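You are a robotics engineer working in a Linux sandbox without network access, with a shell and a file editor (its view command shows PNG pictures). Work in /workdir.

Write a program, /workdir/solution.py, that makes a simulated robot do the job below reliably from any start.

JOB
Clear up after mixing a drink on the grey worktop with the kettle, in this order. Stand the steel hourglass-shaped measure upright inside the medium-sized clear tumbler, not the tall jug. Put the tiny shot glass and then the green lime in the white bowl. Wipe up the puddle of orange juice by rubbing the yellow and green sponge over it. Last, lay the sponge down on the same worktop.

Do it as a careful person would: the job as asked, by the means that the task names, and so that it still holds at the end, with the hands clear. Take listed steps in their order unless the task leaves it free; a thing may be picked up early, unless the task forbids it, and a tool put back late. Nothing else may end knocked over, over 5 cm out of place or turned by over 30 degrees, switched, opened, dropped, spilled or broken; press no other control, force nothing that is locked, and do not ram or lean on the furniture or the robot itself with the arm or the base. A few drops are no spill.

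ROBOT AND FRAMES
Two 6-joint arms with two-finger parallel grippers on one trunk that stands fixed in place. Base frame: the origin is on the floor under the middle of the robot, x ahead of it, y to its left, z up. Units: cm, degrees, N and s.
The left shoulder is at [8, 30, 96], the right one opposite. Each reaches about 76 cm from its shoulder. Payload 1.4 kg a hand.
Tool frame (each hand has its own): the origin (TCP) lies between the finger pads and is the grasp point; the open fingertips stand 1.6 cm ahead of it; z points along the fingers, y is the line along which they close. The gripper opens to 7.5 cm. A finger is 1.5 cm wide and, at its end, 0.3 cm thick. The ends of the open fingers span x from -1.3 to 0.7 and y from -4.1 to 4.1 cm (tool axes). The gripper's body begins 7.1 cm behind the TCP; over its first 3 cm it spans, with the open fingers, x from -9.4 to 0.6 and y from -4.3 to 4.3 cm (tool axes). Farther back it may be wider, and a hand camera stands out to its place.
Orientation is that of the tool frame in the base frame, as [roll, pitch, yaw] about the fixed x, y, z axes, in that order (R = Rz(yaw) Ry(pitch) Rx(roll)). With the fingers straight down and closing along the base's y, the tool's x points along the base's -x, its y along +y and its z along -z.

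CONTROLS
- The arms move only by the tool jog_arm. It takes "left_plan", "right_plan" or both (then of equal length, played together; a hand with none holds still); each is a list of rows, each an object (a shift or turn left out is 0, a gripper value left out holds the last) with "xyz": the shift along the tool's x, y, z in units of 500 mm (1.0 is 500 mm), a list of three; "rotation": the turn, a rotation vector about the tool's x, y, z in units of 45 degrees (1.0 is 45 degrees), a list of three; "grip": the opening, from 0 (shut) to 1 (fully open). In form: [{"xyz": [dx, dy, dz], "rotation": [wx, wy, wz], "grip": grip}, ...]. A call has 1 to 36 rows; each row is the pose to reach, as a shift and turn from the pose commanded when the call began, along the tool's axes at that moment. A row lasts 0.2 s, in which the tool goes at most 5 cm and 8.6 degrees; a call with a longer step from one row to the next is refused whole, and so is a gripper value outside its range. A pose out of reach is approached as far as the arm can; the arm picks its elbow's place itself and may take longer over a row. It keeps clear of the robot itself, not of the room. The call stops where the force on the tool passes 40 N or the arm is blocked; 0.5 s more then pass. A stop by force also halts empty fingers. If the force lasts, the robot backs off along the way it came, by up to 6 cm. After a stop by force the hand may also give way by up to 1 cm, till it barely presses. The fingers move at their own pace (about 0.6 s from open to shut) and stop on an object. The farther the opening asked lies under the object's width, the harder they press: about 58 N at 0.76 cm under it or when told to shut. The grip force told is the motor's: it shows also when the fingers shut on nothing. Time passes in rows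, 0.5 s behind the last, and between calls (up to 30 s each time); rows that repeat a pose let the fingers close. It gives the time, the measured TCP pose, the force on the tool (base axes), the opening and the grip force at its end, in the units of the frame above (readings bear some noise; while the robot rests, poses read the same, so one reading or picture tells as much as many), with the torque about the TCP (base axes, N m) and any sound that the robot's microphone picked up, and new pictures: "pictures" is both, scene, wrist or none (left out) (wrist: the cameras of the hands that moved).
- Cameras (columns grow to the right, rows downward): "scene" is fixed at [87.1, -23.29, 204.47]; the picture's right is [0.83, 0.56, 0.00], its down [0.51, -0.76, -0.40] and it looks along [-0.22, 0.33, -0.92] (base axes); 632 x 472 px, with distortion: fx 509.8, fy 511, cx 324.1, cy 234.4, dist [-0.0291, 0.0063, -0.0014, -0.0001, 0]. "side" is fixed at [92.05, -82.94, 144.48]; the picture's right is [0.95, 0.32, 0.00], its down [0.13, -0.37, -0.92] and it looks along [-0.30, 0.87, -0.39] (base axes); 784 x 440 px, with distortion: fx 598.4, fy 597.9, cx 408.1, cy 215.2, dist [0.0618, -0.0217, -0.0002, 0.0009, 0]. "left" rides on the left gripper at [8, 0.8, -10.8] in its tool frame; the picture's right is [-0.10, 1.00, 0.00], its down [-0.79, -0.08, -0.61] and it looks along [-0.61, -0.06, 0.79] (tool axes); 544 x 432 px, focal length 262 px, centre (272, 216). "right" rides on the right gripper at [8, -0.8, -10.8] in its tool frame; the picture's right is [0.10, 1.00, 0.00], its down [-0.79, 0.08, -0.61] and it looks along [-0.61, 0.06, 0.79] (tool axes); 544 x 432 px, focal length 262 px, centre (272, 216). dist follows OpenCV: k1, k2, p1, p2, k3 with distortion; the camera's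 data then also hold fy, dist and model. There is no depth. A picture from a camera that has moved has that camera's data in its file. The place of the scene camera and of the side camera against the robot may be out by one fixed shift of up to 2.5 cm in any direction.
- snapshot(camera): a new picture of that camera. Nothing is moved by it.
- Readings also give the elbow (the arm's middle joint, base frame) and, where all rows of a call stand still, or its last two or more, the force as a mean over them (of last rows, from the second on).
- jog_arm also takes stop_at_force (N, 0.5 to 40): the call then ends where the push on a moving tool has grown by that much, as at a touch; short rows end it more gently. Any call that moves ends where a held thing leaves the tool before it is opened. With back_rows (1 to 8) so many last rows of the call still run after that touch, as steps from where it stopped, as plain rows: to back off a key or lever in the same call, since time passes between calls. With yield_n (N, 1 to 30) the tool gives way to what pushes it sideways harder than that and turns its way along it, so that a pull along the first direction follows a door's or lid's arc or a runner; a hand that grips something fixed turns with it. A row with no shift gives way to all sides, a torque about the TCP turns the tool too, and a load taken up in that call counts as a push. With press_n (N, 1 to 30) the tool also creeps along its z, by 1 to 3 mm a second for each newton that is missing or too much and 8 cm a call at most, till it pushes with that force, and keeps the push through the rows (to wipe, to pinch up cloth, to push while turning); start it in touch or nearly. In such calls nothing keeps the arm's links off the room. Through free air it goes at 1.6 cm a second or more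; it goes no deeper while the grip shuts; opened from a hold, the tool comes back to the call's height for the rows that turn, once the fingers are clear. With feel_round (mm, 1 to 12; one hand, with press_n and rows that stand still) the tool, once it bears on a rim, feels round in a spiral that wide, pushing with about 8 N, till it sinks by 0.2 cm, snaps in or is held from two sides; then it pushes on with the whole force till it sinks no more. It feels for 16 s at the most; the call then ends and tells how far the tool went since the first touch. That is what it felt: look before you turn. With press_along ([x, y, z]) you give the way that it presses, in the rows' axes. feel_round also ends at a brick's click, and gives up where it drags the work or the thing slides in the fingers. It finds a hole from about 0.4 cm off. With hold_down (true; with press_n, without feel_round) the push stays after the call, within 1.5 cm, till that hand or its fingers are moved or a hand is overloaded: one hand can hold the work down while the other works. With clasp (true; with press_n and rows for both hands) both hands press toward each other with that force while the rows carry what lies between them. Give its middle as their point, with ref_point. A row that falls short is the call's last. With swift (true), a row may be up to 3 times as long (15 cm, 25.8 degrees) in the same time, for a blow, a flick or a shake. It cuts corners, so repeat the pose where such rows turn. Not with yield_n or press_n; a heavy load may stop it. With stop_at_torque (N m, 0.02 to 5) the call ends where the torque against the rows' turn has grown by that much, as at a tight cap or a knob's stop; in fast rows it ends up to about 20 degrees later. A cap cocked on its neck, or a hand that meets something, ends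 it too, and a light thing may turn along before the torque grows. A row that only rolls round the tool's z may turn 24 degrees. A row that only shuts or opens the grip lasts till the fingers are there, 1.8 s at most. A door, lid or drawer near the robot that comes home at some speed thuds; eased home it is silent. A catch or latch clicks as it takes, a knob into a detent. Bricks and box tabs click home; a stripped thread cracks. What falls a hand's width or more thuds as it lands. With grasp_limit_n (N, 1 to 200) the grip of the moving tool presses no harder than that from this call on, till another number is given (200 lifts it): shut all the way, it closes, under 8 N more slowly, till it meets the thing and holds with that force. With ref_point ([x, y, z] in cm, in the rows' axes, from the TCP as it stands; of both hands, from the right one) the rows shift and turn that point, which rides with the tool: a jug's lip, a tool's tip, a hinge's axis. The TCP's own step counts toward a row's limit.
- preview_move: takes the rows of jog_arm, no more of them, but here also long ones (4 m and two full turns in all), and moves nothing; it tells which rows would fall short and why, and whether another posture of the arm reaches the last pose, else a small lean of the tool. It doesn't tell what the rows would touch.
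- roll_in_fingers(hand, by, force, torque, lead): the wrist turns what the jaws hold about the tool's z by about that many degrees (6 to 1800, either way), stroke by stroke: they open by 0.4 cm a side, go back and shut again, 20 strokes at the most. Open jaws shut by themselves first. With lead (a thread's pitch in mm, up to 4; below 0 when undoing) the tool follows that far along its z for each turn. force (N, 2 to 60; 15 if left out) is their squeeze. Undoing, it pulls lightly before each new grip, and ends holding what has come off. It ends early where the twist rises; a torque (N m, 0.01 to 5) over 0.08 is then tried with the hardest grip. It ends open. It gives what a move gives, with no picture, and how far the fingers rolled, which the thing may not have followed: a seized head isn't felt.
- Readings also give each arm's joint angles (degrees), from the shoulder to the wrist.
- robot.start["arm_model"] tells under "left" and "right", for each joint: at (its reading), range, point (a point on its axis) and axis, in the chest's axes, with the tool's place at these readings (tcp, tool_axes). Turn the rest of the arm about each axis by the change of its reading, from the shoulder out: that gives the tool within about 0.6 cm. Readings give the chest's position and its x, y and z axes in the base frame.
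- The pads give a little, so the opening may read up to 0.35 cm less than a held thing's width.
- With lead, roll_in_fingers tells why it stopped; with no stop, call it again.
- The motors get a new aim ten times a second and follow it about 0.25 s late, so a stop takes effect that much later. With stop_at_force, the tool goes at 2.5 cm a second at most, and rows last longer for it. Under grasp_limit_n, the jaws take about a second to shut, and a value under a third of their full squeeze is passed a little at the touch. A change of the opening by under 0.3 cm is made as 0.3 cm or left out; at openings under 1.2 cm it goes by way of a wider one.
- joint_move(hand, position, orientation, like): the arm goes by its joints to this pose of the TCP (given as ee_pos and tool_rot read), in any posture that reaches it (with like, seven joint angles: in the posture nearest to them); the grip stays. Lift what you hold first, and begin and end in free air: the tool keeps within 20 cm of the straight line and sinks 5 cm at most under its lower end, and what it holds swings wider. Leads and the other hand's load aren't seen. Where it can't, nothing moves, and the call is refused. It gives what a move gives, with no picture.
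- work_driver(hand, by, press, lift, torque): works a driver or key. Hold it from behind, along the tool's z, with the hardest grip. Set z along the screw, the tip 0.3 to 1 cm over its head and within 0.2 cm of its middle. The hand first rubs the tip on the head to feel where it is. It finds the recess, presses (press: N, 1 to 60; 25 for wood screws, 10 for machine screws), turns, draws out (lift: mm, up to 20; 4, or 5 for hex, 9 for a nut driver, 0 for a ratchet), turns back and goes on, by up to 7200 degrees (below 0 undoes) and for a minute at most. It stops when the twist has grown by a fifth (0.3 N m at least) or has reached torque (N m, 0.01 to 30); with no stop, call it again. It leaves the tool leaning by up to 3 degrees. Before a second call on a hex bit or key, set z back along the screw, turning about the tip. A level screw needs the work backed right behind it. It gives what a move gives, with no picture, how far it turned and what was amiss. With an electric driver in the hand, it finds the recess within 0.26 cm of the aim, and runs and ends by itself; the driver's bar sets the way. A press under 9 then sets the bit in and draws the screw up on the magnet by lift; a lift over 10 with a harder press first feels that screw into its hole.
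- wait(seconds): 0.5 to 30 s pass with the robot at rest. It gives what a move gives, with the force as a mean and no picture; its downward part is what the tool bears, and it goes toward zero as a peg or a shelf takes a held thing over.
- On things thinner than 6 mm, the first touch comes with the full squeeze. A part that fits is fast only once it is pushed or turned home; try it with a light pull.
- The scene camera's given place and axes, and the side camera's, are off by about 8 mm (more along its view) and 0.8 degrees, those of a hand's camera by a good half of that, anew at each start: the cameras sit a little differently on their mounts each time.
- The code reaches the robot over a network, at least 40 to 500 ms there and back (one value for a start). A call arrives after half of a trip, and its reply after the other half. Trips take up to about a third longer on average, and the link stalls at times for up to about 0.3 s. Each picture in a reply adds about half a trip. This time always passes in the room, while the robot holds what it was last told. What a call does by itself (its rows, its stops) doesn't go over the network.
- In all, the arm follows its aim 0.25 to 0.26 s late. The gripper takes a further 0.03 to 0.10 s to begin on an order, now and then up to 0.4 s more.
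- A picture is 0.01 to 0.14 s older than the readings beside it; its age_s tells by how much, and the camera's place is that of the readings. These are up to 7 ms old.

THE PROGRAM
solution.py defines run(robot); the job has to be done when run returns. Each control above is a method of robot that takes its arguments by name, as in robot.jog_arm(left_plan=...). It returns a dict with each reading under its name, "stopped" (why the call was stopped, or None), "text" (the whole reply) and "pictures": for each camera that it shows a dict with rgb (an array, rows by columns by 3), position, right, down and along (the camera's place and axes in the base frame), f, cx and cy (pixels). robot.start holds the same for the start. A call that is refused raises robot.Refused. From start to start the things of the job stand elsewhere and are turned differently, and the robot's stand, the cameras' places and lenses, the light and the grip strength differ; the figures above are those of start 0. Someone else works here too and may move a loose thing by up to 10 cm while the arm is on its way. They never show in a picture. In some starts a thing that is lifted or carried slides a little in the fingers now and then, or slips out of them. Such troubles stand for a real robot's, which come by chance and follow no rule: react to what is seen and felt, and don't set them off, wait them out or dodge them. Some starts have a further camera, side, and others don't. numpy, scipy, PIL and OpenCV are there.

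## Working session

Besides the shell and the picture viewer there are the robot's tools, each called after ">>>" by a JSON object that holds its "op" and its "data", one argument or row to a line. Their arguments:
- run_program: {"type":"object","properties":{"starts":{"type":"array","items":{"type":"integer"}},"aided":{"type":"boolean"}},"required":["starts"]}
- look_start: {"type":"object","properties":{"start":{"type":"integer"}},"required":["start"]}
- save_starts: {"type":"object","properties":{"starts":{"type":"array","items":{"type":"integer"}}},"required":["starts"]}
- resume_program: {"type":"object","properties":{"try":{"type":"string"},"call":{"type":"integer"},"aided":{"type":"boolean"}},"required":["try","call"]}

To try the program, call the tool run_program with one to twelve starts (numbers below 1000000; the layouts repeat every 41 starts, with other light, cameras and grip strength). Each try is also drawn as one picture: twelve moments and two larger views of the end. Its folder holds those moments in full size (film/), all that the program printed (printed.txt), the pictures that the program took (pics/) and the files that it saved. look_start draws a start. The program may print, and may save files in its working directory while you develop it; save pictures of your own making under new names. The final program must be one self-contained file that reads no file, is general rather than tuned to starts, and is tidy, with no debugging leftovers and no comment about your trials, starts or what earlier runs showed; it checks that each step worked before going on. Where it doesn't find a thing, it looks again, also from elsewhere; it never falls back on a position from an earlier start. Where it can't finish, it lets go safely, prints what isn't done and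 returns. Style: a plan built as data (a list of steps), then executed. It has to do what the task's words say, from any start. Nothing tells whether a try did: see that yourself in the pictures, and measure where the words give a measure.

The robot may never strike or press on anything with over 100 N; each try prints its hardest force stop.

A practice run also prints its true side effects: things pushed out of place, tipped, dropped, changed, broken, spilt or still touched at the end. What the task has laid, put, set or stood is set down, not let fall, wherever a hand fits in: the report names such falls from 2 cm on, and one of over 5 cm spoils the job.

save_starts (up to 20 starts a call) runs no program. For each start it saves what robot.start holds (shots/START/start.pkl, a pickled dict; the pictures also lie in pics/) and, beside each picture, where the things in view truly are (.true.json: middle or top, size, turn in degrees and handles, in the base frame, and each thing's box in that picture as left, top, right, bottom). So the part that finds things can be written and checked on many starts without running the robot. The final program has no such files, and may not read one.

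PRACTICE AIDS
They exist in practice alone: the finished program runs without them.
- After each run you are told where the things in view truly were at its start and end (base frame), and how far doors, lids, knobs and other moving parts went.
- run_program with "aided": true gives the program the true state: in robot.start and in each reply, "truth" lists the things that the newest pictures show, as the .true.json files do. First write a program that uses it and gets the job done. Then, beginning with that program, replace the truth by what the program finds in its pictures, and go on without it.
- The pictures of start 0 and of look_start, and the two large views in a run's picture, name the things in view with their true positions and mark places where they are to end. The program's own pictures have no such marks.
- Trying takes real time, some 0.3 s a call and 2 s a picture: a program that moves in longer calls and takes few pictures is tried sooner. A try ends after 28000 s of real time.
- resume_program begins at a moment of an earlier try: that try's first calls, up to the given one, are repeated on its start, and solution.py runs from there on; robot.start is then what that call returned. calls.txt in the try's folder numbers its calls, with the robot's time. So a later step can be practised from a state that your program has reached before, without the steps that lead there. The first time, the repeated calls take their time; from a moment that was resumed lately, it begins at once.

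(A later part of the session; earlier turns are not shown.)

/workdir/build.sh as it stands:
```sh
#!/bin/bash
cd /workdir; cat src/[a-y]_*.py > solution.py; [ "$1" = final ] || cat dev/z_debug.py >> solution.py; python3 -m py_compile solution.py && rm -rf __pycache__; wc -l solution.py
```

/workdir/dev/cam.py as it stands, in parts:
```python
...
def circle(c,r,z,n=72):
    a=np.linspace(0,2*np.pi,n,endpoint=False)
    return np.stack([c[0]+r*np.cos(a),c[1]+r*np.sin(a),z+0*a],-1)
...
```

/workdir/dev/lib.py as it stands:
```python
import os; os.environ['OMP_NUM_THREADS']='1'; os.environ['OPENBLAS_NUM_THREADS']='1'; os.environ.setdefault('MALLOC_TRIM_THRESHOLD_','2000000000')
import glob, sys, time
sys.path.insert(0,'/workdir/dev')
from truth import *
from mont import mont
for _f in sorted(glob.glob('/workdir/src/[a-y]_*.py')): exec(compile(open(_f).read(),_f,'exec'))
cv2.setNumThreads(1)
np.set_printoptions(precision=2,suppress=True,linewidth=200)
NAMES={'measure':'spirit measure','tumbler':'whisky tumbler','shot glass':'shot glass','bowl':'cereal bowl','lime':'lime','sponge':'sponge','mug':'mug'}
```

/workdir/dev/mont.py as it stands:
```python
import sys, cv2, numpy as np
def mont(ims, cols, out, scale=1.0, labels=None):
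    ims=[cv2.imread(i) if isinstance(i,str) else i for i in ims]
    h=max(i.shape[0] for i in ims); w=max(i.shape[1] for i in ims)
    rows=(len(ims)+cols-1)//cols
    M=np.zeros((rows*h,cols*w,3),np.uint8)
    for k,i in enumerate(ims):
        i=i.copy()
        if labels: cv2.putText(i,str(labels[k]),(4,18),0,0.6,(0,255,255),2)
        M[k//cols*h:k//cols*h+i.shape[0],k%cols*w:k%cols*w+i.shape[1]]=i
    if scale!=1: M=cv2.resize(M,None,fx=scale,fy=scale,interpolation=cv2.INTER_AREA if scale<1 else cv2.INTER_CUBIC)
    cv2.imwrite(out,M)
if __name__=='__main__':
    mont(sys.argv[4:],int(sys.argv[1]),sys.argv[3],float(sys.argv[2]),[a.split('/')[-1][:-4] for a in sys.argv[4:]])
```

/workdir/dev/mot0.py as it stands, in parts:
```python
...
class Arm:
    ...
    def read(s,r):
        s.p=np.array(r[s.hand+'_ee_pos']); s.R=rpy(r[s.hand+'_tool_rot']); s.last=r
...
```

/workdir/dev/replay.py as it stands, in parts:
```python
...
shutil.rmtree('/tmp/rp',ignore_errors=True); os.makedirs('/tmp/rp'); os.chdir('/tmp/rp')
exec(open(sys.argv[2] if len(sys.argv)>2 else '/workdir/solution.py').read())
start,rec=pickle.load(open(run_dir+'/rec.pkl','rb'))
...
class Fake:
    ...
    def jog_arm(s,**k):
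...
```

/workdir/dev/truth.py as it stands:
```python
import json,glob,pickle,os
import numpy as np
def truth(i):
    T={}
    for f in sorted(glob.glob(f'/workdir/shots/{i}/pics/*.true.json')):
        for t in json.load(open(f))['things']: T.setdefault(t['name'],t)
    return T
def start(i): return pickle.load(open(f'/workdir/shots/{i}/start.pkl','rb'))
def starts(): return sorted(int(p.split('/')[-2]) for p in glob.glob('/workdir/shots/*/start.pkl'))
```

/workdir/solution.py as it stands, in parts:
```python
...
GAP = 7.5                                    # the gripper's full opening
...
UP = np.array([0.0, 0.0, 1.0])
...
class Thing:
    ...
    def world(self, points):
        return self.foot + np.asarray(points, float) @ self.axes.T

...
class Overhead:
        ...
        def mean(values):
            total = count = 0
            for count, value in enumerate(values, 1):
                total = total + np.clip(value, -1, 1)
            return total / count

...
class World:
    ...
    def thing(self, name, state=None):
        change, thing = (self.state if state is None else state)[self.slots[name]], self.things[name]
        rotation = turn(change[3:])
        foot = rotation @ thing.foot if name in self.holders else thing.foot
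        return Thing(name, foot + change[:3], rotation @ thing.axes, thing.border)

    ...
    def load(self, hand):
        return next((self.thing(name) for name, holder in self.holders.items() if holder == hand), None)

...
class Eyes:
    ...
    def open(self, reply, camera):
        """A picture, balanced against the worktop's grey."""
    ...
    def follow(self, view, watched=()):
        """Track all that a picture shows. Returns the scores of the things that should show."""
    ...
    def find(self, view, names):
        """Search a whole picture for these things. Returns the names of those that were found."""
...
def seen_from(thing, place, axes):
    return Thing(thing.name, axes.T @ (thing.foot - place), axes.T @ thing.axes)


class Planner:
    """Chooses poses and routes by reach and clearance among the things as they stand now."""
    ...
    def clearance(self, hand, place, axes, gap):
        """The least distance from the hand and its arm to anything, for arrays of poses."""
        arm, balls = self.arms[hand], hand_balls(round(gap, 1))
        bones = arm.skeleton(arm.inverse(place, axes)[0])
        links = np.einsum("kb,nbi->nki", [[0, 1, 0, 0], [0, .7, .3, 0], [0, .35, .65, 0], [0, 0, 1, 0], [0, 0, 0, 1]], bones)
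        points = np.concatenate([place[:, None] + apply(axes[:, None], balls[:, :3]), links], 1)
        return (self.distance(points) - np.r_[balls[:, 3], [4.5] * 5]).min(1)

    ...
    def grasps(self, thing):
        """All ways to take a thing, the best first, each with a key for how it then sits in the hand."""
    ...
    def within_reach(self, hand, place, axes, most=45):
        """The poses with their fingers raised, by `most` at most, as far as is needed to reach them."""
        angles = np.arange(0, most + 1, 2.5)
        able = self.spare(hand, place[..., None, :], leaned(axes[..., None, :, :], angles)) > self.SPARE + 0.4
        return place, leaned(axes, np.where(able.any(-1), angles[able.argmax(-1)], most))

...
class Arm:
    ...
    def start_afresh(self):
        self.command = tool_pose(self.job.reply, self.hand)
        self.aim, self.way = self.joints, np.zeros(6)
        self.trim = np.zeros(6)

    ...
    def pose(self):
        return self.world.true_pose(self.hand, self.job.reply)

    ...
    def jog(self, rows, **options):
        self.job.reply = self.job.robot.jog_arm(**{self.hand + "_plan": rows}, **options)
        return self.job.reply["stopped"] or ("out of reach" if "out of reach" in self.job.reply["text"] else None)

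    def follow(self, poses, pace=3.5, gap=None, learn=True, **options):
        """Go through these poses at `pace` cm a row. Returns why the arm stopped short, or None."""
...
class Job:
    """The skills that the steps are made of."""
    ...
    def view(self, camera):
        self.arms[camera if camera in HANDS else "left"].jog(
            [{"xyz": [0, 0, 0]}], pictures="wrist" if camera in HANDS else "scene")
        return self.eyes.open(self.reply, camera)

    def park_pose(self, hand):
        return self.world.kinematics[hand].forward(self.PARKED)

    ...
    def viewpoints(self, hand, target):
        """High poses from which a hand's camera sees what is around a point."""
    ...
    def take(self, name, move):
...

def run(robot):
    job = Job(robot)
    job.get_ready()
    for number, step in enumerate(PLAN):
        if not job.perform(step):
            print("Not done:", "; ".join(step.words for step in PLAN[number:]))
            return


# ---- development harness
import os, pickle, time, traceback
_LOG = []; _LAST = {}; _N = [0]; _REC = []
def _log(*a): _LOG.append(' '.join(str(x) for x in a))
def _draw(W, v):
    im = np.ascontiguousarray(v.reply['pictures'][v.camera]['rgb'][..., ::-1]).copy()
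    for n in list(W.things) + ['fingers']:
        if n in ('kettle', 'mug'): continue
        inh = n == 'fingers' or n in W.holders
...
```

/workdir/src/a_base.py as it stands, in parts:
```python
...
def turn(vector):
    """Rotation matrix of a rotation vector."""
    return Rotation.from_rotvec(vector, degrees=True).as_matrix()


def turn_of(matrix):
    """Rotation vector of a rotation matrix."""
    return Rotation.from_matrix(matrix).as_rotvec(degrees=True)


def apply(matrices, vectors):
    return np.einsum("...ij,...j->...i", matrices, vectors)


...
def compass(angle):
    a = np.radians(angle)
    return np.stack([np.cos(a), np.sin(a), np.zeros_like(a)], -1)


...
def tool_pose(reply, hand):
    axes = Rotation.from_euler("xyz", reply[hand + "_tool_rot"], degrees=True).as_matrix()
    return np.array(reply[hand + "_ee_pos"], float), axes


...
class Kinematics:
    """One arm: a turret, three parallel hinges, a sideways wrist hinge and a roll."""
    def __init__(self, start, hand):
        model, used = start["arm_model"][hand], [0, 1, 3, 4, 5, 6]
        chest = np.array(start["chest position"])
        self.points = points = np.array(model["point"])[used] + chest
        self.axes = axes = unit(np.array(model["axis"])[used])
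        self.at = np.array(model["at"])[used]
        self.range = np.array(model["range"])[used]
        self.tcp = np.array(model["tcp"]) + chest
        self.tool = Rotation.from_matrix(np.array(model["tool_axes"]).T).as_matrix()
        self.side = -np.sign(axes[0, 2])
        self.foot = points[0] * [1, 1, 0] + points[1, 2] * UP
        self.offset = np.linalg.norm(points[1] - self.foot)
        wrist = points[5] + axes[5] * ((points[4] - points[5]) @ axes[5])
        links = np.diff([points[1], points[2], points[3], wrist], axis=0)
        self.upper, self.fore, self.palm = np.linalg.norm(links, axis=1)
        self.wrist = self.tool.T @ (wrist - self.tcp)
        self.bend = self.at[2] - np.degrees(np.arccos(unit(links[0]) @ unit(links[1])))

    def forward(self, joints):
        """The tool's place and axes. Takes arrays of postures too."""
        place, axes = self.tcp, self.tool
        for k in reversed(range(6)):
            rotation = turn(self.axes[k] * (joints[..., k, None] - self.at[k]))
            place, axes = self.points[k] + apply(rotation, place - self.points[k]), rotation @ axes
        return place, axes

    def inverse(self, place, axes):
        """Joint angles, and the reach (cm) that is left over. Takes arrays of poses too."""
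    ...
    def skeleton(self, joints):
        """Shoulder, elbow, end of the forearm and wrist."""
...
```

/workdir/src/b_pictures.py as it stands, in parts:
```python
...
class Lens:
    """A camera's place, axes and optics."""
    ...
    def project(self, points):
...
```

View /workdir/v/m.png

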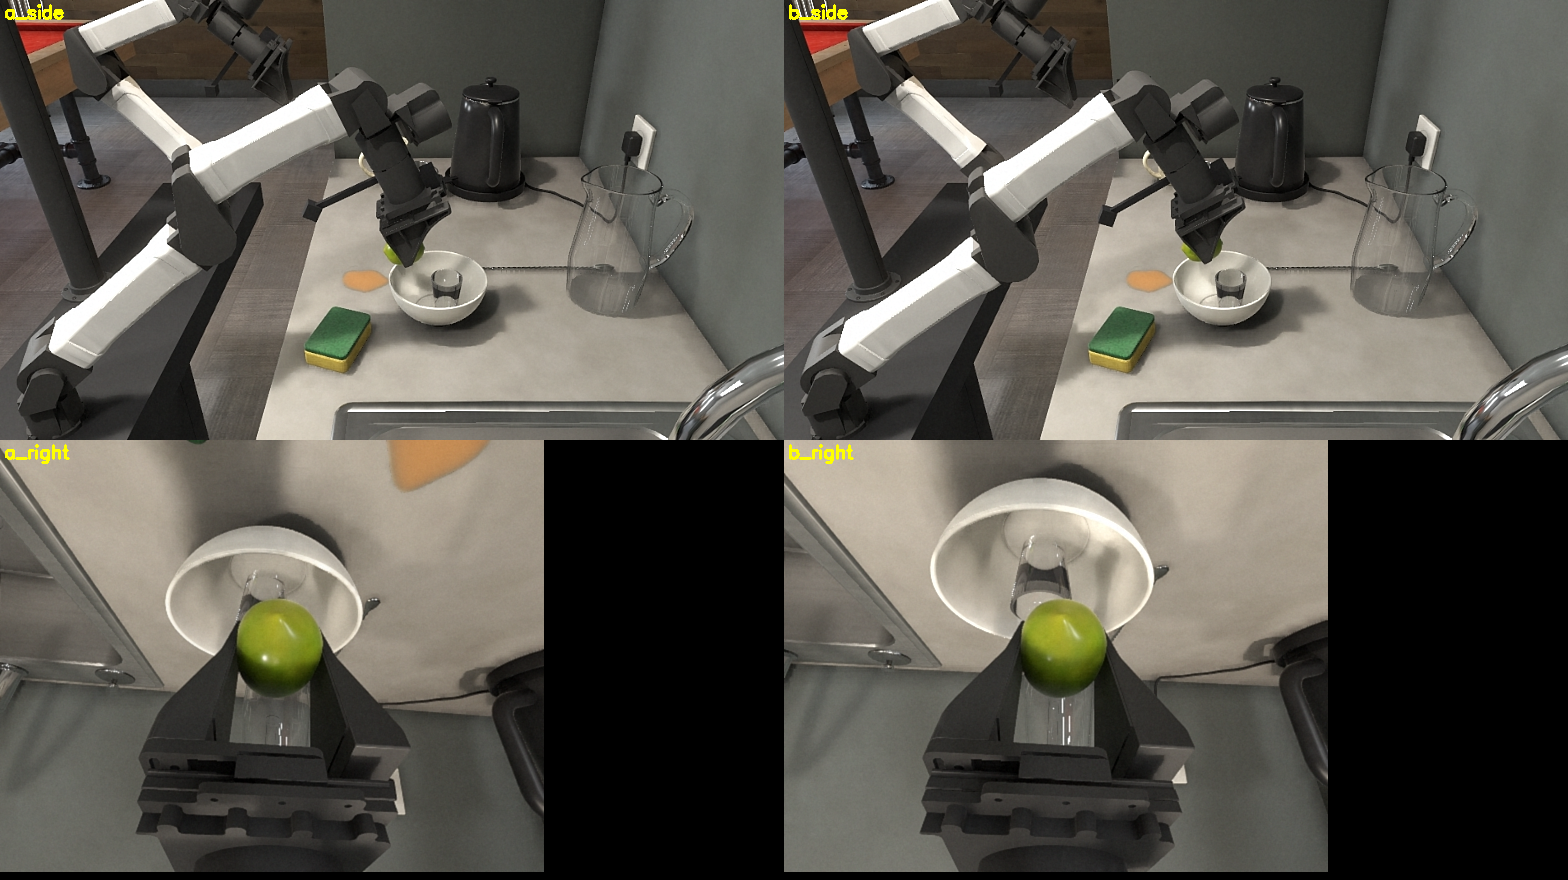

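```bash
cd /workdir && python3 - <<'E'
import pickle
s,rec=pickle.load(open('runs/007_start12/rec.pkl','rb'))
src=open('src/a_base.py').read()
src+='\nSTART='+repr({'arm_model':s['arm_model'],'chest position':s['chest position']})+'''
def run(robot):
    K=Kinematics(START,'right'); st={'cmd':tool_pose(robot.start,'right')}; st['q']=K.inverse(*st['cmd'])[0]
    def go(q):
        q=np.array(q,float); n=int(abs(q-st['q']).max()/3)+2
        p0,R0=st['cmd']; P,R=K.forward(np.linspace(st['q'],q,n)[1:])
        rows=[{'xyz':(R0.T@(p-p0)/50).tolist(),'rotation':(turn_of(R0.T@a)/45).tolist()} for p,a in zip(P,R)]
        r=robot.jog_arm(right_plan=rows+rows[-1:]*3); st['cmd']=(P[-1],R[-1]); st['q']=q
        if r['stopped'] or 'out of reach' in r['text']: st['cmd']=tool_pose(r,'right'); st['q']=K.inverse(*st['cmd'])[0]
        print(q[1:4].tolist(),np.array(r['right_joint angles'])[[1,3,4]].tolist(),r['right_force'],r['right_moment'],'STOP'*bool(r['stopped']))
    go([22,25,50,60,100,20])
    for j in (66,70,74,78,84): go([22,15,55,j,100,20])
    go([22,15,55,60,100,20])
    for j in (66,72,80): go([22,30,34,j,100,20])
    go([22,15,55,60,90,0])
    for j in (70,78,85): go([22,15,55,j,90,0])
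'''
open('solution.py','w').write(src)
E
```

```text
(no output)
```

>>> {"op": "resume_program", "data": {
  "try": "007_start12",
  "call": 84
}}

```text
start 12: the program ran to its end; ended at 227 s after 14 calls; force stops 0; side effects: lime is still touched; sponge was laid on the spill, not wiped over it; picture: runs/010_start12/film.png
truly, at the start (base frame, cm): spirit measure middle [46.4, 18.1, 95.4], turned -50.0 degrees; tumbler top [55.7, 19.3, 92.5], turned -94.0 degrees; shot glass middle [62.0, 2.4, 94.0], turned -82.0 degrees; cereal bowl middle [57.9, -14.5, 94.4], turned 79.0 degrees; lime middle [41.3, 8.2, 93.4]; sponge middle [42.8, -21.7, 93.2]; left wet bar worktop top [65.8, 8.1, 91.0], turned -90.0 degrees; mug middle [48.0, 33.0, 95.7], turned -160.0 degrees; whisky tumbler middle [55.7, 19.3, 95.4], turned -94.0 degrees; kettle switch middle [61.3, 25.3, 94.8], turned to 0.0 degrees (shut 0.0, open 14.0); top wet bar drawer middle [59.5, 13.8, 78.7], slid to 0.0 (shut 0.0, open 47.5); kettle base middle [71.0, 30.8, 92.1], turned -90.0 degrees; kettle middle [71.0, 27.7, 102.4], turned -90.0 degrees; second wet bar drawer middle [59.5, 13.8, 64.1], slid to 0.0 (shut 0.0, open 47.5)
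truly, at the end (base frame, cm): spirit measure middle [55.7, 19.1, 96.9], turned -48.0 degrees; tumbler top [55.7, 19.3, 92.5], turned -94.0 degrees; shot glass middle [59.2, -14.6, 94.8], turned -99.0 degrees; cereal bowl middle [57.9, -14.5, 94.4], turned 79.0 degrees; lime middle [41.9, -17.1, 110.5]; sponge middle [43.3, -21.9, 92.6]; left wet bar worktop top [65.8, 8.1, 91.0], turned -90.0 degrees; mug middle [48.0, 33.0, 95.7], turned -160.0 degrees; whisky tumbler middle [55.7, 19.3, 95.4], turned -94.0 degrees; kettle switch middle [61.3, 25.3, 94.8], turned to 0.0 degrees (shut 0.0, open 14.0); bar spoon middle [75.0, -3.0, 91.4], turned 0.0 degrees; kettle lid middle [71.1, 30.5, 112.5], turned to -0.0 degrees (shut 0.0, open 82.0)
truly, parts that move: kettle switch turns from 0 (shut) to 14 (open) degrees: 0 at the start, 0 to 0 on the way, 0 at the end; top wet bar drawer slides from 0 (shut) to 475 (open) mm: 0 at the start, 0 to 0 on the way, 0 at the end; second wet bar drawer slides from 0 (shut) to 475 (open) mm: 0 at the start, 0 to 0 on the way, 0 at the end; kettle lid turns from 0 (shut) to 82 (open) degrees: -0 at the start, -0 to -0 on the way, -0 at the end
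[25.0, 50.0, 60.0] [25.9, 48.4, 61.5] [5.2, 2.3, 3.2] [-0.05, 0.0, -0.05] 
[15.0, 55.0, 66.0] [15.7, 54.6, 66.1] [3.8, 2.9, 2.6] [0.02, 0.03, -0.06] 
[15.0, 55.0, 70.0] [15.6, 54.7, 70.1] [2.7, 3.1, 3.2] [0.03, 0.01, -0.03] 
[15.0, 55.0, 74.0] [15.4, 54.9, 74.5] [3.6, 2.3, 3.9] [0.05, 0.02, 0.0] 
[15.0, 55.0, 78.0] [15.4, 55.1, 78.0] [4.6, 1.9, 3.5] [0.03, -0.01, -0.02] 
[15.0, 55.0, 84.0] [15.4, 55.0, 79.7] [1.2, 0.5, -3.6] [0.25, -0.52, -0.02] 
[15.0, 55.0, 60.0] [15.3, 54.3, 61.2] [-3.7, -0.9, -4.7] [-0.05, -0.02, 0.0] 
[30.0, 34.0, 66.0] [29.7, 34.3, 66.0] [-4.6, -1.4, -6.8] [0.01, -0.09, 0.02] 
[30.0, 34.0, 72.0] [31.0, 32.1, 71.8] [4.8, 1.0, 2.0] [0.06, -0.2, 0.05] 
[30.0, 34.0, 80.0] [30.4, 33.5, 72.8] [0.0, 0.4, -4.3] [0.36, -0.9, -0.01] 
[15.0, 55.0, 60.0] [15.6, 54.8, 60.7] [5.4, 2.6, 4.6] [-0.05, 0.02, -0.07] 
[15.0, 55.0, 70.0] [15.5, 54.7, 69.8] [3.1, 1.8, 3.3] [0.0, -0.04, -0.02] 
[15.0, 55.0, 78.0] [15.4, 54.8, 78.0] [2.3, 2.7, 1.6] [0.05, -0.02, 0.01] 
[15.0, 55.0, 85.0] [15.3, 54.6, 79.2] [0.7, 0.0, -3.7] [0.35, -0.69, 0.0]
```

```bash
cd /workdir && ./build.sh && cd dev && python3 - <<'E'
from lib import *
import pickle
s,rec=pickle.load(open('/workdir/runs/007_start12/rec.pkl','rb'))
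K=Kinematics(s,'right'); L=Lens(s['pictures']['side']); ims=[]
for n,q in (('a',[22.3,38.2,39.0,69.1,100.5,20.6]),('b',[21.5,41.3,33.2,66.7,99.5,19.9])):
    im=cv2.resize(cv2.imread(f'/workdir/runs/009_start12/{n}_side.png')[:400,:520],None,fx=1.6,fy=1.6,interpolation=cv2.INTER_CUBIC)
    for off,c in ((np.zeros(6),(0,0,255)),(np.array([-2.8,2,.5,8.3,-2.5,-2.6]),(0,255,0))):
        j=np.array(q)+off; p,R=K.forward(j); P=np.vstack([K.skeleton(j),p-16.63*R[:,2],p]); px=L.project(P)*1.6
        cv2.polylines(im,[np.int32(px)],False,c,1,cv2.LINE_AA)
        for x in np.vstack([px,L.project(p+R@[8,-.8,-10.8])[None]*1.6]): cv2.circle(im,tuple(np.int32(x).tolist()),3,c,-1)
    ims.append(im)
mont(ims,2,'/workdir/v/m.png')
E
```

```text
1629 solution.py
```

View /workdir/v/m.png

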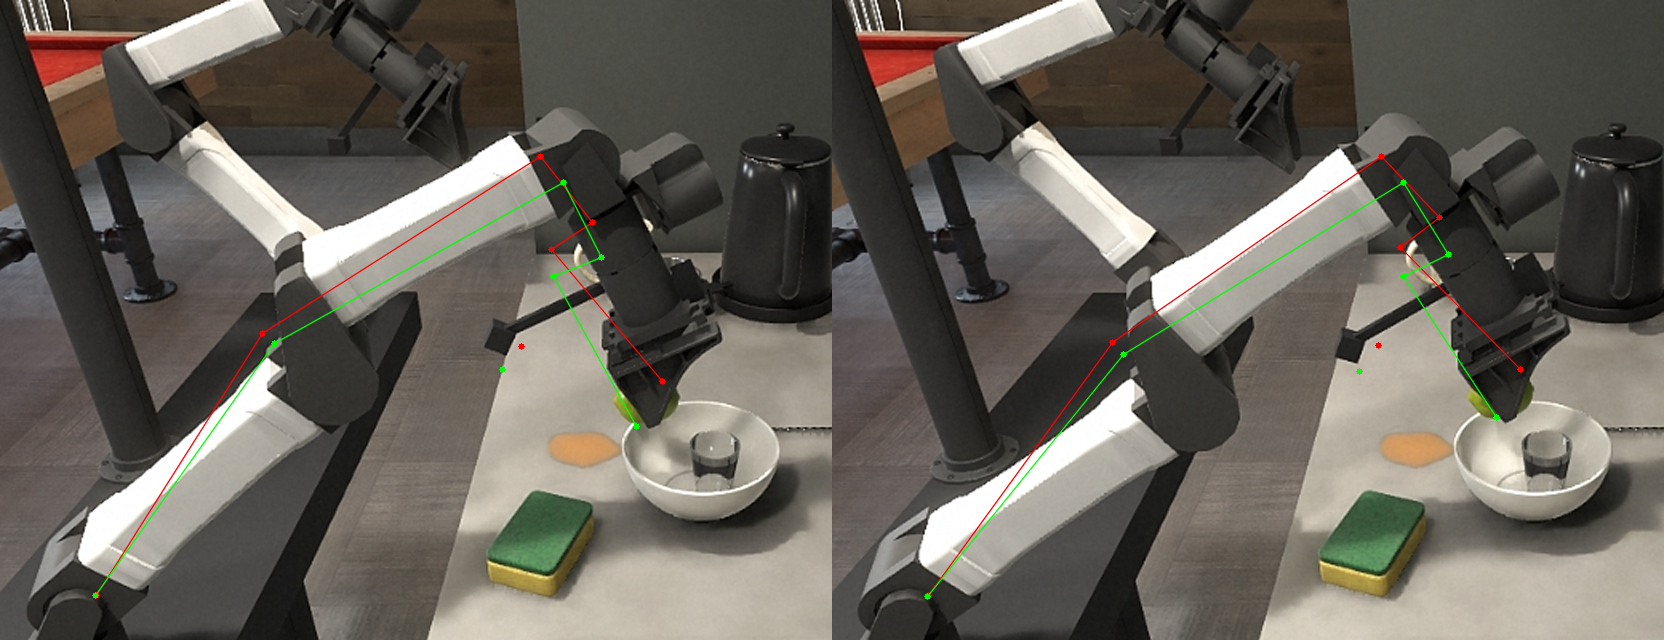

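```bash
cd /workdir/dev && python3 - <<'E'
from lib import *
import pickle
s,rec=pickle.load(open('/workdir/runs/007_start12/rec.pkl','rb'))
K=Kinematics(s,'right')
last=np.array(rec[-1][2]['right_joint angles'])[[0,1,3,4,5,6]]
for q,t in ((last,[55.4,-13.5,100.1]),([21.7,42.2,34.1,66.6,99.8,19.9],[54.9,-13.6,101.7]),([24,23.2,69.9,55.3,100.7,21.7],[48.9,-14.5,99.9]),([22,15.3,54.6,79.2,90,0],[41.9,-17.1,110.5])):
    q=np.array(q); p,R=K.forward(q); p2,R2=K.forward(q+[-2.8,2,.5,8.3,-2.5,-2.6])
    print(q,'read',p,'true-read',t-p,'in tool',R.T@(t-p),'model-read',p2-p, 'rot',turn_of(R2@R.T))
E
sed -n 1,200p /workdir/dev/an7.py | head -60
```

```text
[21.4 44.9 32.3 65.7 99.4 19.9] read [ 57.11 -11.32 104.3 ] true-read [-1.71 -2.18 -4.2 ] in tool [ 3.81 -2.52  2.11] model-read [-2.35 -3.03 -3.41] rot [-3.09 10.76  0.72]
[21.7 42.2 34.1 66.6 99.8 19.9] read [ 56.05 -11.56 105.52] true-read [-1.15 -2.04 -3.82] in tool [ 3.15 -2.33  2.17] model-read [-2.31 -2.98 -3.38] rot [-3.15 10.76  0.72]
[ 24.   23.2  69.9  55.3 100.7  21.7] read [ 48.91 -12.54 102.31] true-read [-0.01 -1.96 -2.41] in tool [ 1.28 -2.07  1.93] model-read [-2.6  -2.85 -2.82] rot [-3.29 10.79  0.62]
[22.  15.3 54.6 79.2 90.   0. ] read [ 41.68 -15.6  112.64] true-read [ 0.22 -1.5  -2.14] in tool [ 1.4  -1.47  1.65] model-read [-2.31 -2.24 -2.38] rot [-2.71 10.45  0.64]
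import os; os.environ['OMP_NUM_THREADS']='1'; os.environ['OPENBLAS_NUM_THREADS']='1'
import sys; sys.path.insert(0,'dev')
from truth import *; from kin import *; from mont import mont; from fit0 import *
cv2.setNumThreads(1)
np.set_printoptions(precision=2,suppress=True,linewidth=200)
L=pickle.load(open('runs/003_start2/log.pkl','rb'))
def toolcam(r,h):
    c=Cam(r['pictures'][h]); R=rpy(r[h+'_tool_rot']); c.pos=R.T@(c.pos-r[h+'_ee_pos']); c.R=R.T@c.R; return c
c=toolcam(L[10]['r'],'left'); c=moved(c,np.array([0,0,0,0,-.34,0]))
obs=np.array([[(145,257),(415,234)],[(184.5,219),(374.5,203.3)],[(206.3,188.5),(350.8,175.8)],[(210,188.3),(346.5,176.5)],[(214.5,205.8),(344.5,192)],[(215.8,232),(347,219.5)],[(215,270),(353.5,260)]])
V=[]
for o,y in zip(obs,(4.6,4.25,4.0,3.73,3.73,3.73,3.73)):
    V.append(least_squares(lambda v:np.r_[c.project(v*[1,-1,1])-o[0],c.project(v)-o[1],(v[1]-y)*30],[0,4,0]).x)
V=np.array(V); V[:,1]-=3.73; print(V)
NN=(6,6,2,5,4,5)
def outline(V,gap):
    P=[];T=[]
    for sg in (-1,1):
        W=(V+[0,gap/2,0])*[1,sg,1]
        for i,n in enumerate(NN):
            t=((np.arange(n)+.5)/n)[:,None]; P.append(W[i]+(W[i+1]-W[i])*t); T.append(np.tile(unit(W[i+1]-W[i])*sg,(n,1)))
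    return np.concatenate(P),np.concatenate(T)
pics=[(start(i),h,(i,h)) for i in starts() for h in ('left','right')]+[(L[k]['r'],'left',(2,'left')) for k in (3,4,5,8,9,10,11,12)]
ids=sorted({p[2] for p in pics}); X=np.zeros((len(ids),6)); D=[]
for r,h,key in pics:
    c=toolcam(r,h); G=grads(c.rgb.mean(2),1.); gap=r[h+'_finger_gap']
    P,T=outline(V,gap); uv,n=normals(c,P,T); k=ids.index(key)
    if r['time']==0:
        g=np.arange(-1.2,1.21,.12); Y=np.stack(np.meshgrid(g,g,g[::2]),-1).reshape(-1,3)@c.R.T
        def sc(X):
            u=c.project(P[None]-X[:,None]); e=samp(G[0],u)*n[:,0]+samp(G[1],u)*n[:,1]; e=abs(e); return (e/(e+.02)).mean(1)
        s=sc(Y); X[k,3:]=Y[s.argmax()]
    D.append((c,grads(c.rgb,.7),gap,k))
from scipy.sparse import lil_matrix
for W in (3,2,2,1.5):
    M=[]
    for c,G,gap,k in D:
        uv,n=normals(moved(c,X[k]),*outline(V,gap)); m,ok=match(G,uv,n,W)
        if gap<1: ok&=np.tile(np.arange(28)<12,2)
        M.append((m,ok,n))
    V0=V.copy()
    def f(x):
        V=x[:21].reshape(7,3); X=x[21:].reshape(-1,6)
        return np.concatenate([((moved(c,X[k]).project(outline(V,gap)[0])-m)*n).sum(1)*ok for (c,G,gap,k),(m,ok,n) in zip(D,M)]+[(X/[.5,.5,.5,1.2,1.2,1.2]).ravel(),(V-V0).ravel()*3,X.mean(0)*100])
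    x=np.r_[V.ravel(),X.ravel()]
    for it in range(2):
        r=f(x); J=np.zeros((len(r),len(x)))
        for j in range(21): e=np.zeros(len(x)); e[j]=1e-4; J[:,j]=(f(x+e)-r)/1e-4
        for j in range(6):
            e=np.zeros(len(x)); e[21+j::6]=1e-4; d=(f(x+e)-r)/1e-4
            for i,(c,G,gap,k) in enumerate(D): J[56*i:56*i+56,21+6*k+j]=d[56*i:56*i+56]
            for k in range(len(ids)): J[56*len(D)+6*k+j,21+6*k+j]=d[56*len(D)+6*k+j]; J[-6+j,21+6*k+j]=100/len(ids)
        w=np.ones(len(r)); w[:56*len(D)]=1/(1+(r[:56*len(D)]/.6)**2)
        x=x-np.linalg.solve(J.T@(J*w[:,None]),J.T@(w*r))
    V=x[:21].reshape(7,3); X=x[21:].reshape(-1,6); rr=r[:56*len(D)]
    print(W,np.median(abs(rr[rr!=0])),X.std(0),abs(X).max(0))
print(V.tolist()); print(V); print(X[ids.index((2,'left'))]); print(np.median(rr.reshape(-1,56),0))
for h in ('left','right'): print(X[[i for i,k in enumerate(ids) if k[1]==h]].mean(0))
```

```bash
cd /workdir && cat > dev/x_cal.py <<'E'

def _run(robot):
    job = Job(robot)
    for hand, arm in job.arms.items():
        place, axes = arm.pose; planner = Planner(job.world)
        arm.move([planner.within_reach(hand, place + UP * z, axes) for z in np.arange(2, 105 - place[2], 3)] + [job.park_pose(hand)], gap=GAP)
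    job.eyes.find(job.view("scene"), job.ALL)
    middle = np.mean([job.world.thing(name).foot for name in job.LOOSE], axis=0)
    move = Planner(job.world, 'sponge').grasps(job.world.thing('sponge'))[0][0]
    move.held = seen_from(job.world.thing('sponge'), move.place, move.axes)
    arm = job.arms[move.hand]
    arm.follow([next(job.viewpoints(move.hand, middle))]); job.eyes.follow(job.view(move.hand))
    def look(hand, *w): job.eyes.follow(job.view(hand), w)
    job.look = look
    for k in range(3):
        move = Planner(job.world, 'sponge').grasps(job.world.thing('sponge'))
        move = [m for m, _ in move if m.hand == arm.hand][0]; move.held = seen_from(job.world.thing('sponge'), move.place, move.axes)
        try: job.take('sponge', move); break
        except Trouble: pass
    K = arm.kinematics; rng = np.random.default_rng(1); P = Planner(job.world); data = []
    arm.follow([P.within_reach(arm.hand, arm.pose[0] + 10 * UP, arm.pose[1])])
    for k in ('joints', 'play'): job.world.state[job.world.slots[arm.hand, k]] = 0
    arm.start_afresh(); arm.FRICTION = np.zeros(6)
    while len(data) < 44:
        q = rng.uniform([-15, -40, 36, -10, 55, -60], [55, 60, 115, 72, 125, 60])
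        p, R = K.forward(np.linspace(arm.aim, q, 12))
        if p[-1, 2] > 125 or p[-1, 0] > 72 or R[-1, 2, 2] > 0.1 or abs(p[:, 1] * np.sign(K.foot[1]) + 5).min() < 0 or (p[:, 1] * np.sign(K.foot[1])).min() < -12: continue
        if P.clearance(arm.hand, p[2:], R[2:], 7).min() < 6 or p[2:, 2].min() < 106: continue
        s = arm.follow([(p[-1], R[-1])] * 3, learn=False)
        arm.jog([{"xyz": [0, 0, 0]}], pictures="wrist")
        data.append(s); _log('CAL', len(_REC))
E
./build.sh; cat dev/x_cal.py >> solution.py
```

```text
1629 solution.py
```

>>> {"op": "run_program", "data": {
  "starts": [12,3,4],
  "aided": true
}}

```text
start 12: the program ran to its end; ended at 265 s after 105 calls; force stops 0; side effects: sponge is still touched; sponge was laid on the spill, not wiped over it; picture: runs/011_start12/film.png
truly, at the start (base frame, cm): spirit measure middle [46.4, 18.1, 95.4], turned -50.0 degrees; tumbler top [55.7, 19.3, 92.5], turned -94.0 degrees; shot glass middle [62.0, 2.4, 94.0], turned -82.0 degrees; cereal bowl middle [57.9, -14.5, 94.4], turned 79.0 degrees; lime middle [41.3, 8.2, 93.4]; sponge middle [42.8, -21.7, 93.2]; left wet bar worktop top [65.8, 8.1, 91.0], turned -90.0 degrees; mug middle [48.0, 33.0, 95.7], turned -160.0 degrees; whisky tumbler middle [55.7, 19.3, 95.4], turned -94.0 degrees; kettle switch middle [61.3, 25.3, 94.8], turned to 0.0 degrees (shut 0.0, open 14.0); top wet bar drawer middle [59.5, 13.8, 78.7], slid to 0.0 (shut 0.0, open 47.5); kettle base middle [71.0, 30.8, 92.1], turned -90.0 degrees; kettle middle [71.0, 27.7, 102.4], turned -90.0 degrees; second wet bar drawer middle [59.5, 13.8, 64.1], slid to 0.0 (shut 0.0, open 47.5)
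truly, at the end (base frame, cm): spirit measure middle [46.4, 18.1, 95.4], turned -50.0 degrees; tumbler top [55.7, 19.3, 92.5], turned -94.0 degrees; shot glass middle [62.0, 2.4, 94.0], turned -82.0 degrees; cereal bowl middle [57.9, -14.5, 94.4], turned 79.0 degrees; lime middle [41.3, 8.2, 93.4]; sponge middle [53.1, -9.2, 116.5]; left wet bar worktop top [65.8, 8.1, 91.0], turned -90.0 degrees; mug middle [48.0, 33.0, 95.7], turned -160.0 degrees; whisky tumbler middle [55.7, 19.3, 95.4], turned -94.0 degrees; bar spoon middle [75.0, -3.0, 91.4], turned 0.0 degrees; kettle switch middle [61.3, 25.3, 94.8], turned to 0.0 degrees (shut 0.0, open 14.0); water jug middle [87.4, -10.0, 101.5], turned 0.0 degrees; kettle lid middle [71.1, 30.5, 112.5], turned to -0.0 degrees (shut 0.0, open 82.0)
truly, parts that move: kettle switch turns from 0 (shut) to 14 (open) degrees: 0 at the start, 0 to 0 on the way, 0 at the end; top wet bar drawer slides from 0 (shut) to 475 (open) mm: 0 at the start, 0 to 0 on the way, 0 at the end; second wet bar drawer slides from 0 (shut) to 475 (open) mm: 0 at the start, 0 to 0 on the way, 0 at the end; kettle lid turns from 0 (shut) to 82 (open) degrees: -0 at the start, -0 to -0 on the way, -0 at the end; tap spout turns from 0 (shut) to 60 (open) degrees: 0 at the start, 0 to 0 on the way, 0 at the end; tap lever turns from 0 (shut) to 40 (open) degrees: 0 at the start, 0 to 0 on the way, 0 at the end

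start 3: the simulator could not run this start; take another

start 4: the program ran to its end; ended at 259 s after 113 calls; force stops 0; side effects: sponge is still touched; sponge was laid on the spill, not wiped over it; picture: runs/011_start4/film.png
truly, at the start (base frame, cm): spirit measure middle [41.1, 28.7, 95.4], turned 120.0 degrees; tumbler top [51.8, 16.4, 92.5], turned -25.0 degrees; shot glass middle [66.5, 15.6, 94.0], turned -5.0 degrees; cereal bowl middle [59.9, -4.6, 94.4], turned -2.0 degrees; lime middle [38.2, 13.7, 93.4]; sponge middle [43.8, -11.4, 92.6]; left wet bar worktop top [65.8, 18.1, 91.0], turned -90.0 degrees; mug middle [48.0, 43.0, 95.7], turned -160.0 degrees; kettle switch middle [61.3, 35.3, 94.8], turned to 0.0 degrees (shut 0.0, open 14.0); whisky tumbler middle [51.8, 16.4, 95.4], turned -25.0 degrees
truly, at the end (base frame, cm): spirit measure middle [41.1, 28.7, 95.4], turned 120.0 degrees; tumbler top [51.8, 16.4, 92.5], turned -25.0 degrees; shot glass middle [66.5, 15.6, 94.0], turned -5.0 degrees; cereal bowl middle [59.9, -4.6, 94.4], turned -2.0 degrees; lime middle [38.2, 13.7, 93.4]; sponge middle [27.2, 9.4, 117.7]; left wet bar worktop top [65.8, 18.1, 91.0], turned -90.0 degrees; whisky tumbler middle [51.8, 16.4, 95.4], turned -25.0 degrees
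truly, parts that move: kettle switch turns from 0 (shut) to 14 (open) degrees: 0 at the start, 0 to 0 on the way, 0 at the end; top wet bar drawer slides from 0 (shut) to 475 (open) mm: 0 at the start, 0 to 0 on the way, 0 at the end; kettle lid turns from 0 (shut) to 82 (open) degrees: -0 at the start, -0 to -0 on the way, -0 at the end
```

```bash
cd /workdir && ./build.sh; cd dev && cat > t_cal.py <<'E'
from lib import *
import pickle
def load(run):
    s,rec=pickle.load(open(f'/workdir/runs/{run}/rec.pkl','rb'))
    idx=[int(l.split()[1]) for l in open(f'/workdir/runs/{run}/log.txt') if l.startswith('CAL')]
    hand='right' if 'right_plan' in rec[idx[0]-1][1] else 'left'
    K=Kinematics(s,hand); out=[]
    for i in idx:
        r=rec[i-1][2]; T=r['truth']; T=T if isinstance(T,list) else T['things']
        sp=[t for t in T if t['name']=='sponge']
        if sp: out.append((r,sp[0]))
    return K,hand,out,s
if __name__=='__main__':
  for run in ('011_start12','011_start4'):
    K,hand,D,s=load(run); print(run,hand,len(D)); print(D[0][1]); print(D[1][1])
    for r,sp in D[:14]:
        p,R=tool_pose(r,hand); q=K.inverse(p,R)[0]; d=np.array(sp['centre'])-p
        print(q.round(0),'base',d.round(1),'tool',(R.T@d).round(1))
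E
python3 t_cal.py
```

```text
1629 solution.py
011_start12 right 44
{'name': 'sponge', 'centre': [40.9, -12.1, 108.1], 'corners': [[37.1, -8.5, 106.6], [36.8, -15.1, 106.3], [45.4, -14.8, 107.5], [44.7, -8.9, 110.0]], 'top_z': 112.0}
{'name': 'sponge', 'centre': [29.4, -38.4, 109.6], 'corners': [[25.6, -34.8, 108.4], [25.0, -41.4, 108.4], [32.8, -42.2, 111.1], [34.2, -36.3, 108.8]], 'top_z': 113.2}
[ 27. -15. 102.  33.  91.  30.] base [ 1.6 -1.1 -5.3] tool [ 2.7 -3.5  3.5]
[ -2. -33. 103.  61. 115.  -3.] base [ 1.2 -0.3 -4.5] tool [2.5 1.6 3.6]
[ 55. -15. 104.  39. 113.  15.] base [ 2.2 -2.7 -4.9] tool [ 3.7 -3.3  3.4]
[11. 33. 42. 25. 81. -2.] base [ 2.5  0.  -6.4] tool [ 6.  -0.7  3.3]
[ 15.  28.  49.  22.  57. -50.] base [ 3.1  0.1 -6.1] tool [5.7 2.5 2.8]
[ -0.   0.  74.  62.  76. -58.] base [ 1.1  0.3 -4.6] tool [1.8 1.7 4. ]
[ -6.  -3.  65.  62.  83. -51.] base [ 1.9  0.5 -5.1] tool [2.  2.6 4.4]
[ 30.  20.  39.  56. 110.  49.] base [ 2.4 -1.  -5.8] tool [ 2.5 -3.9  4.3]
[ 5. 14. 80. 32. 85. 10.] base [ 1.   0.  -5.1] tool [ 3.4 -1.   3.8]
[ 39. -28.  99.  58.  70.  17.] base [ 1.1 -1.5 -4.1] tool [ 2.4 -3.4  1.7]
[ -3.   7.  66.  41.  89. -55.] base [ 2.7  0.2 -5.6] tool [2.1 3.4 4.7]
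[ 45. -35. 101.  58. 121.  21.] base [ 2.3 -2.  -4.9] tool [ 3.4 -2.5  4. ]
[-5.  3. 71. 42. 81. 21.] base [ 2.   0.4 -5.2] tool [ 3.5 -1.4  4.1]
[ -2.   6.  67.  40.  73. -48.] base [ 2.5  0.1 -5.4] tool [3.5 2.2 4.3]
011_start4 left 44
{'name': 'sponge', 'centre': [39.9, 10.5, 113.4], 'corners': [[36.1, 14.0, 112.2], [35.6, 7.4, 112.6], [43.5, 6.7, 114.9], [44.3, 13.3, 114.6]], 'top_z': 117.0}
{'name': 'sponge', 'centre': [29.1, 38.5, 113.7], 'corners': [[32.2, 42.7, 114.5], [24.3, 40.8, 112.9], [25.7, 34.4, 113.3], [33.8, 36.4, 114.9]], 'top_z': 116.8}
[ 27. -14. 101.  33.  91.  30.] base [ 0.1 -0.5 -0.4] tool [ 0.4 -0.2  0.4]
[ -2. -32. 103.  60. 115.  -3.] base [ 0.3  0.3 -0.5] tool [ 0.2 -0.   0.6]
[ 55. -15. 103.  40. 112.  15.] base [ 0.2 -0.5 -0.6] tool [ 0.3 -0.3  0.7]
[10. 35. 37. 28. 81. -2.] base [ 0.5 -0.2 -0. ] tool [-0.1 -0.   0.5]
[ 15.  29.  46.  23.  56. -50.] base [ 0.4 -0.4  0.1] tool [-0.1  0.1  0.6]
[  0.   1.  72.  62.  76. -57.] base [ 0.4 -0.2 -0.3] tool [-0.1  0.   0.6]
[ -7.  -1.  62.  62.  83. -51.] base [ 0.5 -0.  -0.2] tool [-0.   0.1  0.5]
[ 29.  20.  38.  57. 110.  49.] base [ 0.4 -0.2 -0.4] tool [ 0.2 -0.   0.6]
[ 37. -28.  99.  58.  67.  15.] base [-0.2 -0.8 -0.5] tool [ 0.3 -0.4  0.8]
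[ -3.   8.  65.  43.  89. -55.] base [ 0.5  0.1 -0.1] tool [-0.   0.2  0.5]
[ 42. -36. 101.  56. 119.  18.] base [ 0.3 -0.4 -0.4] tool [ 0.2 -0.3  0.5]
[-4.  3. 71. 43. 81. 21.] base [ 0.3 -0.1 -0.2] tool [ 0.  -0.   0.4]
[ -2.   7.  66.  41.  72. -47.] base [ 0.5 -0.   0. ] tool [-0.1  0.2  0.4]
[ 12.  -5. 112.   5.  97. -55.] base [ 0.6  0.  -0. ] tool [-0.1  0.2  0.6]
```

```bash
cd /workdir/dev && cat > t_cal2.py <<'E'
from t_cal import *
from scipy.optimize import least_squares
def jac(K,q):
    p,R=K.forward(q); J=[]
    for k in range(6):
        e=np.zeros(6); e[k]=.01; p2,R2=K.forward(q+e); J.append(np.r_[p2-p,turn_of(R2@R.T)]/.01)
    return np.array(J).T
for run in ('011_start12','011_start4'):
    K,hand,D,s=load(run)
    Q=np.array([K.inverse(*tool_pose(r,hand))[0] for r,_ in D]); C=np.array([sp['centre'] for _,sp in D]); P,R=K.forward(Q)
    J=np.array([jac(K,q) for q in Q]); B=K.skeleton(Q)
    rad=lambda a,b: ((b-a)*compass(-K.side*Q[:,0])).sum(1)
    g2=(rad(B[:,0],B[:,1])*2+rad(B[:,1],B[:,2])*1.5+rad(B[:,2],P)*.7)/80; g3=(rad(B[:,1],B[:,2])*1.5+rad(B[:,2],P)*.7)/40; g4=rad(B[:,2],P)/20
    def fk(dq,c): p,r=K.forward(Q+dq); return p+r@c
    M={'none':(0,lambda x,c:P+R@c),
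       'base':(3,lambda x,c:P+x+R@c),
       'joint':(6,lambda x,c:fk(x,c)),
       'joint+base':(9,lambda x,c:fk(x[:6],c)+x[6:]),
       'joint+flex':(9,lambda x,c:fk(x[:6]+np.c_[0*g2,g2*x[6],g3*x[7],g4*x[8],0*g2,0*g2],c)),
       'cart base':(6,lambda x,c:P+x[:3]+turn(x[3:])@R@c),
       'cart turret':(6,lambda x,c:P+apply(turn(np.outer(-K.side*Q[:,0],UP)),x[:3])+turn(apply(turn(np.outer(-K.side*Q[:,0],UP)),x[3:]))@R@c),
       'lin base':(6,lambda x,c:fk(np.linalg.solve(J,np.tile(x,(len(Q),1))[...,None])[...,0],c)),
       'lin tool':(6,lambda x,c:fk(np.linalg.solve(J,np.c_[R@x[:3],R@x[3:]][...,None])[...,0],c)),
    }
    print(run)
    for n,(k,f) in M.items():
        r=least_squares(lambda x:np.r_[(f(x[3:],x[:3])-C).ravel(),x[3:]*.01],np.r_[0,0,1,np.zeros(k)])
        e=r.fun[:3*len(Q)]; print(f' {n:12s} rms {e.std():.3f} max {abs(e).max():.2f} c',r.x[:3].round(1),r.x[3:].round(1))
E
python3 t_cal2.py; grep -v CAL /workdir/runs/011_start12/log.txt | head -22 | cut -c1-210
```

```text
011_start12
 none         rms 1.585 max 4.41 c [ 3.2 -0.6  3.7] []
 base         rms 0.784 max 2.03 c [ 1.2  0.2 -0.5] [ 3.  -0.4 -4.4]
 joint        rms 0.836 max 2.37 c [ 0.  -0.5  2.7] [-0.2  3.4 -1.1  6.5  0.4 -0. ]
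 joint+base   rms 0.147 max 0.62 c [ 0.3 -0.1  1. ] [-0.3  0.5 -0.5 10.6 -2.7 -0.   4.1 -0.4 -1.2]
 joint+flex   rms 0.816 max 2.60 c [ 0.1 -0.5  2.9] [-0.3  5.7 -4.7  6.7  0.3  0.  -2.2  1.2  2.5]
 cart base    rms 0.740 max 2.16 c [ 0.6  0.2 -2. ] [  3.2  -0.3  -3.6   2.6 -66.8  -4.1]
 cart turret  rms 0.818 max 2.67 c [ 0.1 -0.4  3.6] [ 3.2 -1.4 -2.2 16.5 89.9  3.6]
 lin base     rms 0.681 max 1.70 c [1.3 0.3 0. ] [  3.2  -0.3  -4.3 -15.9   2.1   0.6]
 lin tool     rms 1.321 max 3.20 c [-11.1  -1.8   3.9] [12.9  1.1 -2.1 -1.1 18.2 -0.3]
011_start4
 none         rms 0.178 max 0.48 c [ 0.  -0.1  0.6] []
 base         rms 0.123 max 0.39 c [0.1 0.1 1.1] [-0.5 -0.1  0.2]
 joint        rms 0.131 max 0.40 c [0.2 0.1 0.8] [-0.4 -0.3  0.1 -0.2 -1.8  0. ]
 joint+base   rms 0.079 max 0.26 c [0.1 0.2 1. ] [-0.5  0.1 -0.2 -0.6 -1.5 -0.  -0.5 -0.1 -0.1]
 joint+flex   rms 0.126 max 0.44 c [0.2 0.1 0.8] [-0.4 -0.9  1.  -0.5 -1.8  0.   0.5 -0.3 -0.3]
 cart base    rms 0.117 max 0.33 c [0.1 0.1 1.1] [-0.5  0.   0.1 -6.  -9.2 -7.4]
 cart turret  rms 0.139 max 0.39 c [0.2 0.1 0.9] [ -0.3   0.   -0.  -12.9 -21.  -12.2]
 lin base     rms 0.114 max 0.35 c [0.1 0.1 1.2] [-0.5  0.   0.3 -3.2 -0.2 -5. ]
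 lin tool     rms 0.155 max 0.42 c [-0.2  4.1 -1.8] [-0.  -4.2  2.2  6.4 -1.8  0.3]
  1 t4 l to [27.6 30.0 111.5] L48 err [-0.6 -1.8 -0.4] mm [-0.4 -0.2 0.1] F [-1.1 -2.3 -0.5] gap 7.51 
  2 t7 r to [27.6 -30.0 111.5] L48 err [-1.2 0.5 -0.3] mm [0.0 -0.1 0.3] F [0.8 1.5 3.4] gap 7.48 
  #1 scene FIND ['measure', 'tumbler', 'shot glass', 'bowl', 'lime', 'sponge', 'puddle', 'kettle', 'mug'] -> pud[47.4 -4.4 91.0] lim[42.8 9.5 91.0] spo[44.8 -20.5 91.0] bow[59.2 -13.2 91.0] ket[72.5 32.2 91.0] 
  4 t13 r to [32.0 -11.4 111.0] L36 err [2.3 1.8 1.0] mm [0.2 0.0 -0.6] F [-2.5 -2.2 -2.4] gap 7.48 
  #2 right pud55 lim65 spo69 bow51 wor64 mea17 tum70 sho66  J[-0.3 2.2 0.7 6.8 -1.7 -0.6] P[0.1 0.0 0.1 -0.2 0.4 0.1] wor>[34.1 47.3 91.0] pud>[43.4 -4.9 91.0] lim>[39.0 9.1 91.0] spo>[40.8 -20.8 91.0] bow>[55.
== take sponge 
  6 t19 r to [40.4 -21.8 100.1] L20 err [3.2 0.7 1.0] mm [0.1 -0.5 0.5] F [-4.4 0.3 -3.5] gap 7.48 
  #3 right pud72 lim73 bow70 spo64  J[0.3 1.4 0.6 8.0 -1.7 -0.1] P[0.1 0.1 0.1 0.1 0.1 0.2] wor>[33.3 47.3 91.0] pud>[42.7 -5.1 91.0] lim>[38.5 8.9 91.0] spo>[40.0 -21.1 91.0] bow>[54.6 -14.0 91.0] tum>[52.9 19
  8 t22 r to [39.8 -21.6 96.7] L19 err [-3.8 -1.6 -2.7] mm [-0.2 0.9 -0.1] F [4.0 1.2 2.4] gap 7.48 
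  9 t24 r to [39.8 -21.6 96.7] L20 err [-1.2 -1.4 -2.5] mm [-0.3 0.2 -0.1] F [2.6 0.5 -0.2] gap 7.48 
 10 t25 r to [39.8 -21.6 96.7] L20 err [-1.3 -1.0 -1.9] mm [-0.1 0.1 -0.2] F [4.6 1.1 0.0] gap 7.48 
  #4 right pud73 bow83 spo65  J[0.3 1.5 0.7 7.7 -1.8 -0.1] P[0.1 0.1 -0.1 0.2 -0.1 -0.1]
 12 t29 r to [40.0 -21.1 93.3] L20 err [0.6 1.2 2.7] mm [0.0 -0.5 0.1] F [-1.1 -0.9 1.5] gap 7.48 
 13 t30 r to [40.0 -21.1 93.3] L20 err [0.3 0.2 0.2] mm [0.1 -0.0 -0.0] F [-2.5 -0.4 0.3] gap 7.48 
 14 grip 15 {'grip': 0.0} gaps 7.51 3.65 0.0 9.7 
 15 t37 r to [39.7 -22.0 100.2] L20 err [-0.7 -0.3 0.5] mm [0.0 0.1 0.1] F [-4.4 0.3 -4.1] gap 3.28 
  #5 right spo35 bow82 wor73  J[0.4 1.5 0.7 7.8 -1.8 -0.0] P[-0.0 0.1 0.0 -0.1 0.1 0.1] held [0.8 -0.0 2.2][-19.7 0.0 -53.8]
 17 t40 r to [39.5 -22.0 110.3] L42 err [3.0 0.3 -0.3] mm [0.0 0.1 0.2] F [0.0 1.2 -1.6] gap 3.28 
 18 t45 r to [39.9 -10.9 112.9] L60 err [-6.1 -0.9 4.3] mm [-0.2 -0.3 0.1] F [3.2 0.2 2.2] gap 3.28 
 20 t50 r to [28.7 -38.3 113.6] L53 err [-4.8 1.7 4.7] mm [0.6 -1.2 0.4] F [1.0 0.3 2.1] gap 3.28 
 22 t55 r to [30.5 -3.7 110.0] L56 err [-1.6 -5.6 6.2] mm [0.2 -1.5 -0.3] F [0.2 -0.8 3.1] gap 3.28 
 24 t61 r to [66.7 -16.5 121.0] L81 err [-10.5 0.3 13.9] mm [0.6 -1.4 -0.1] F [-11.6 -1.1 -7.5] gap 3.28 
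```

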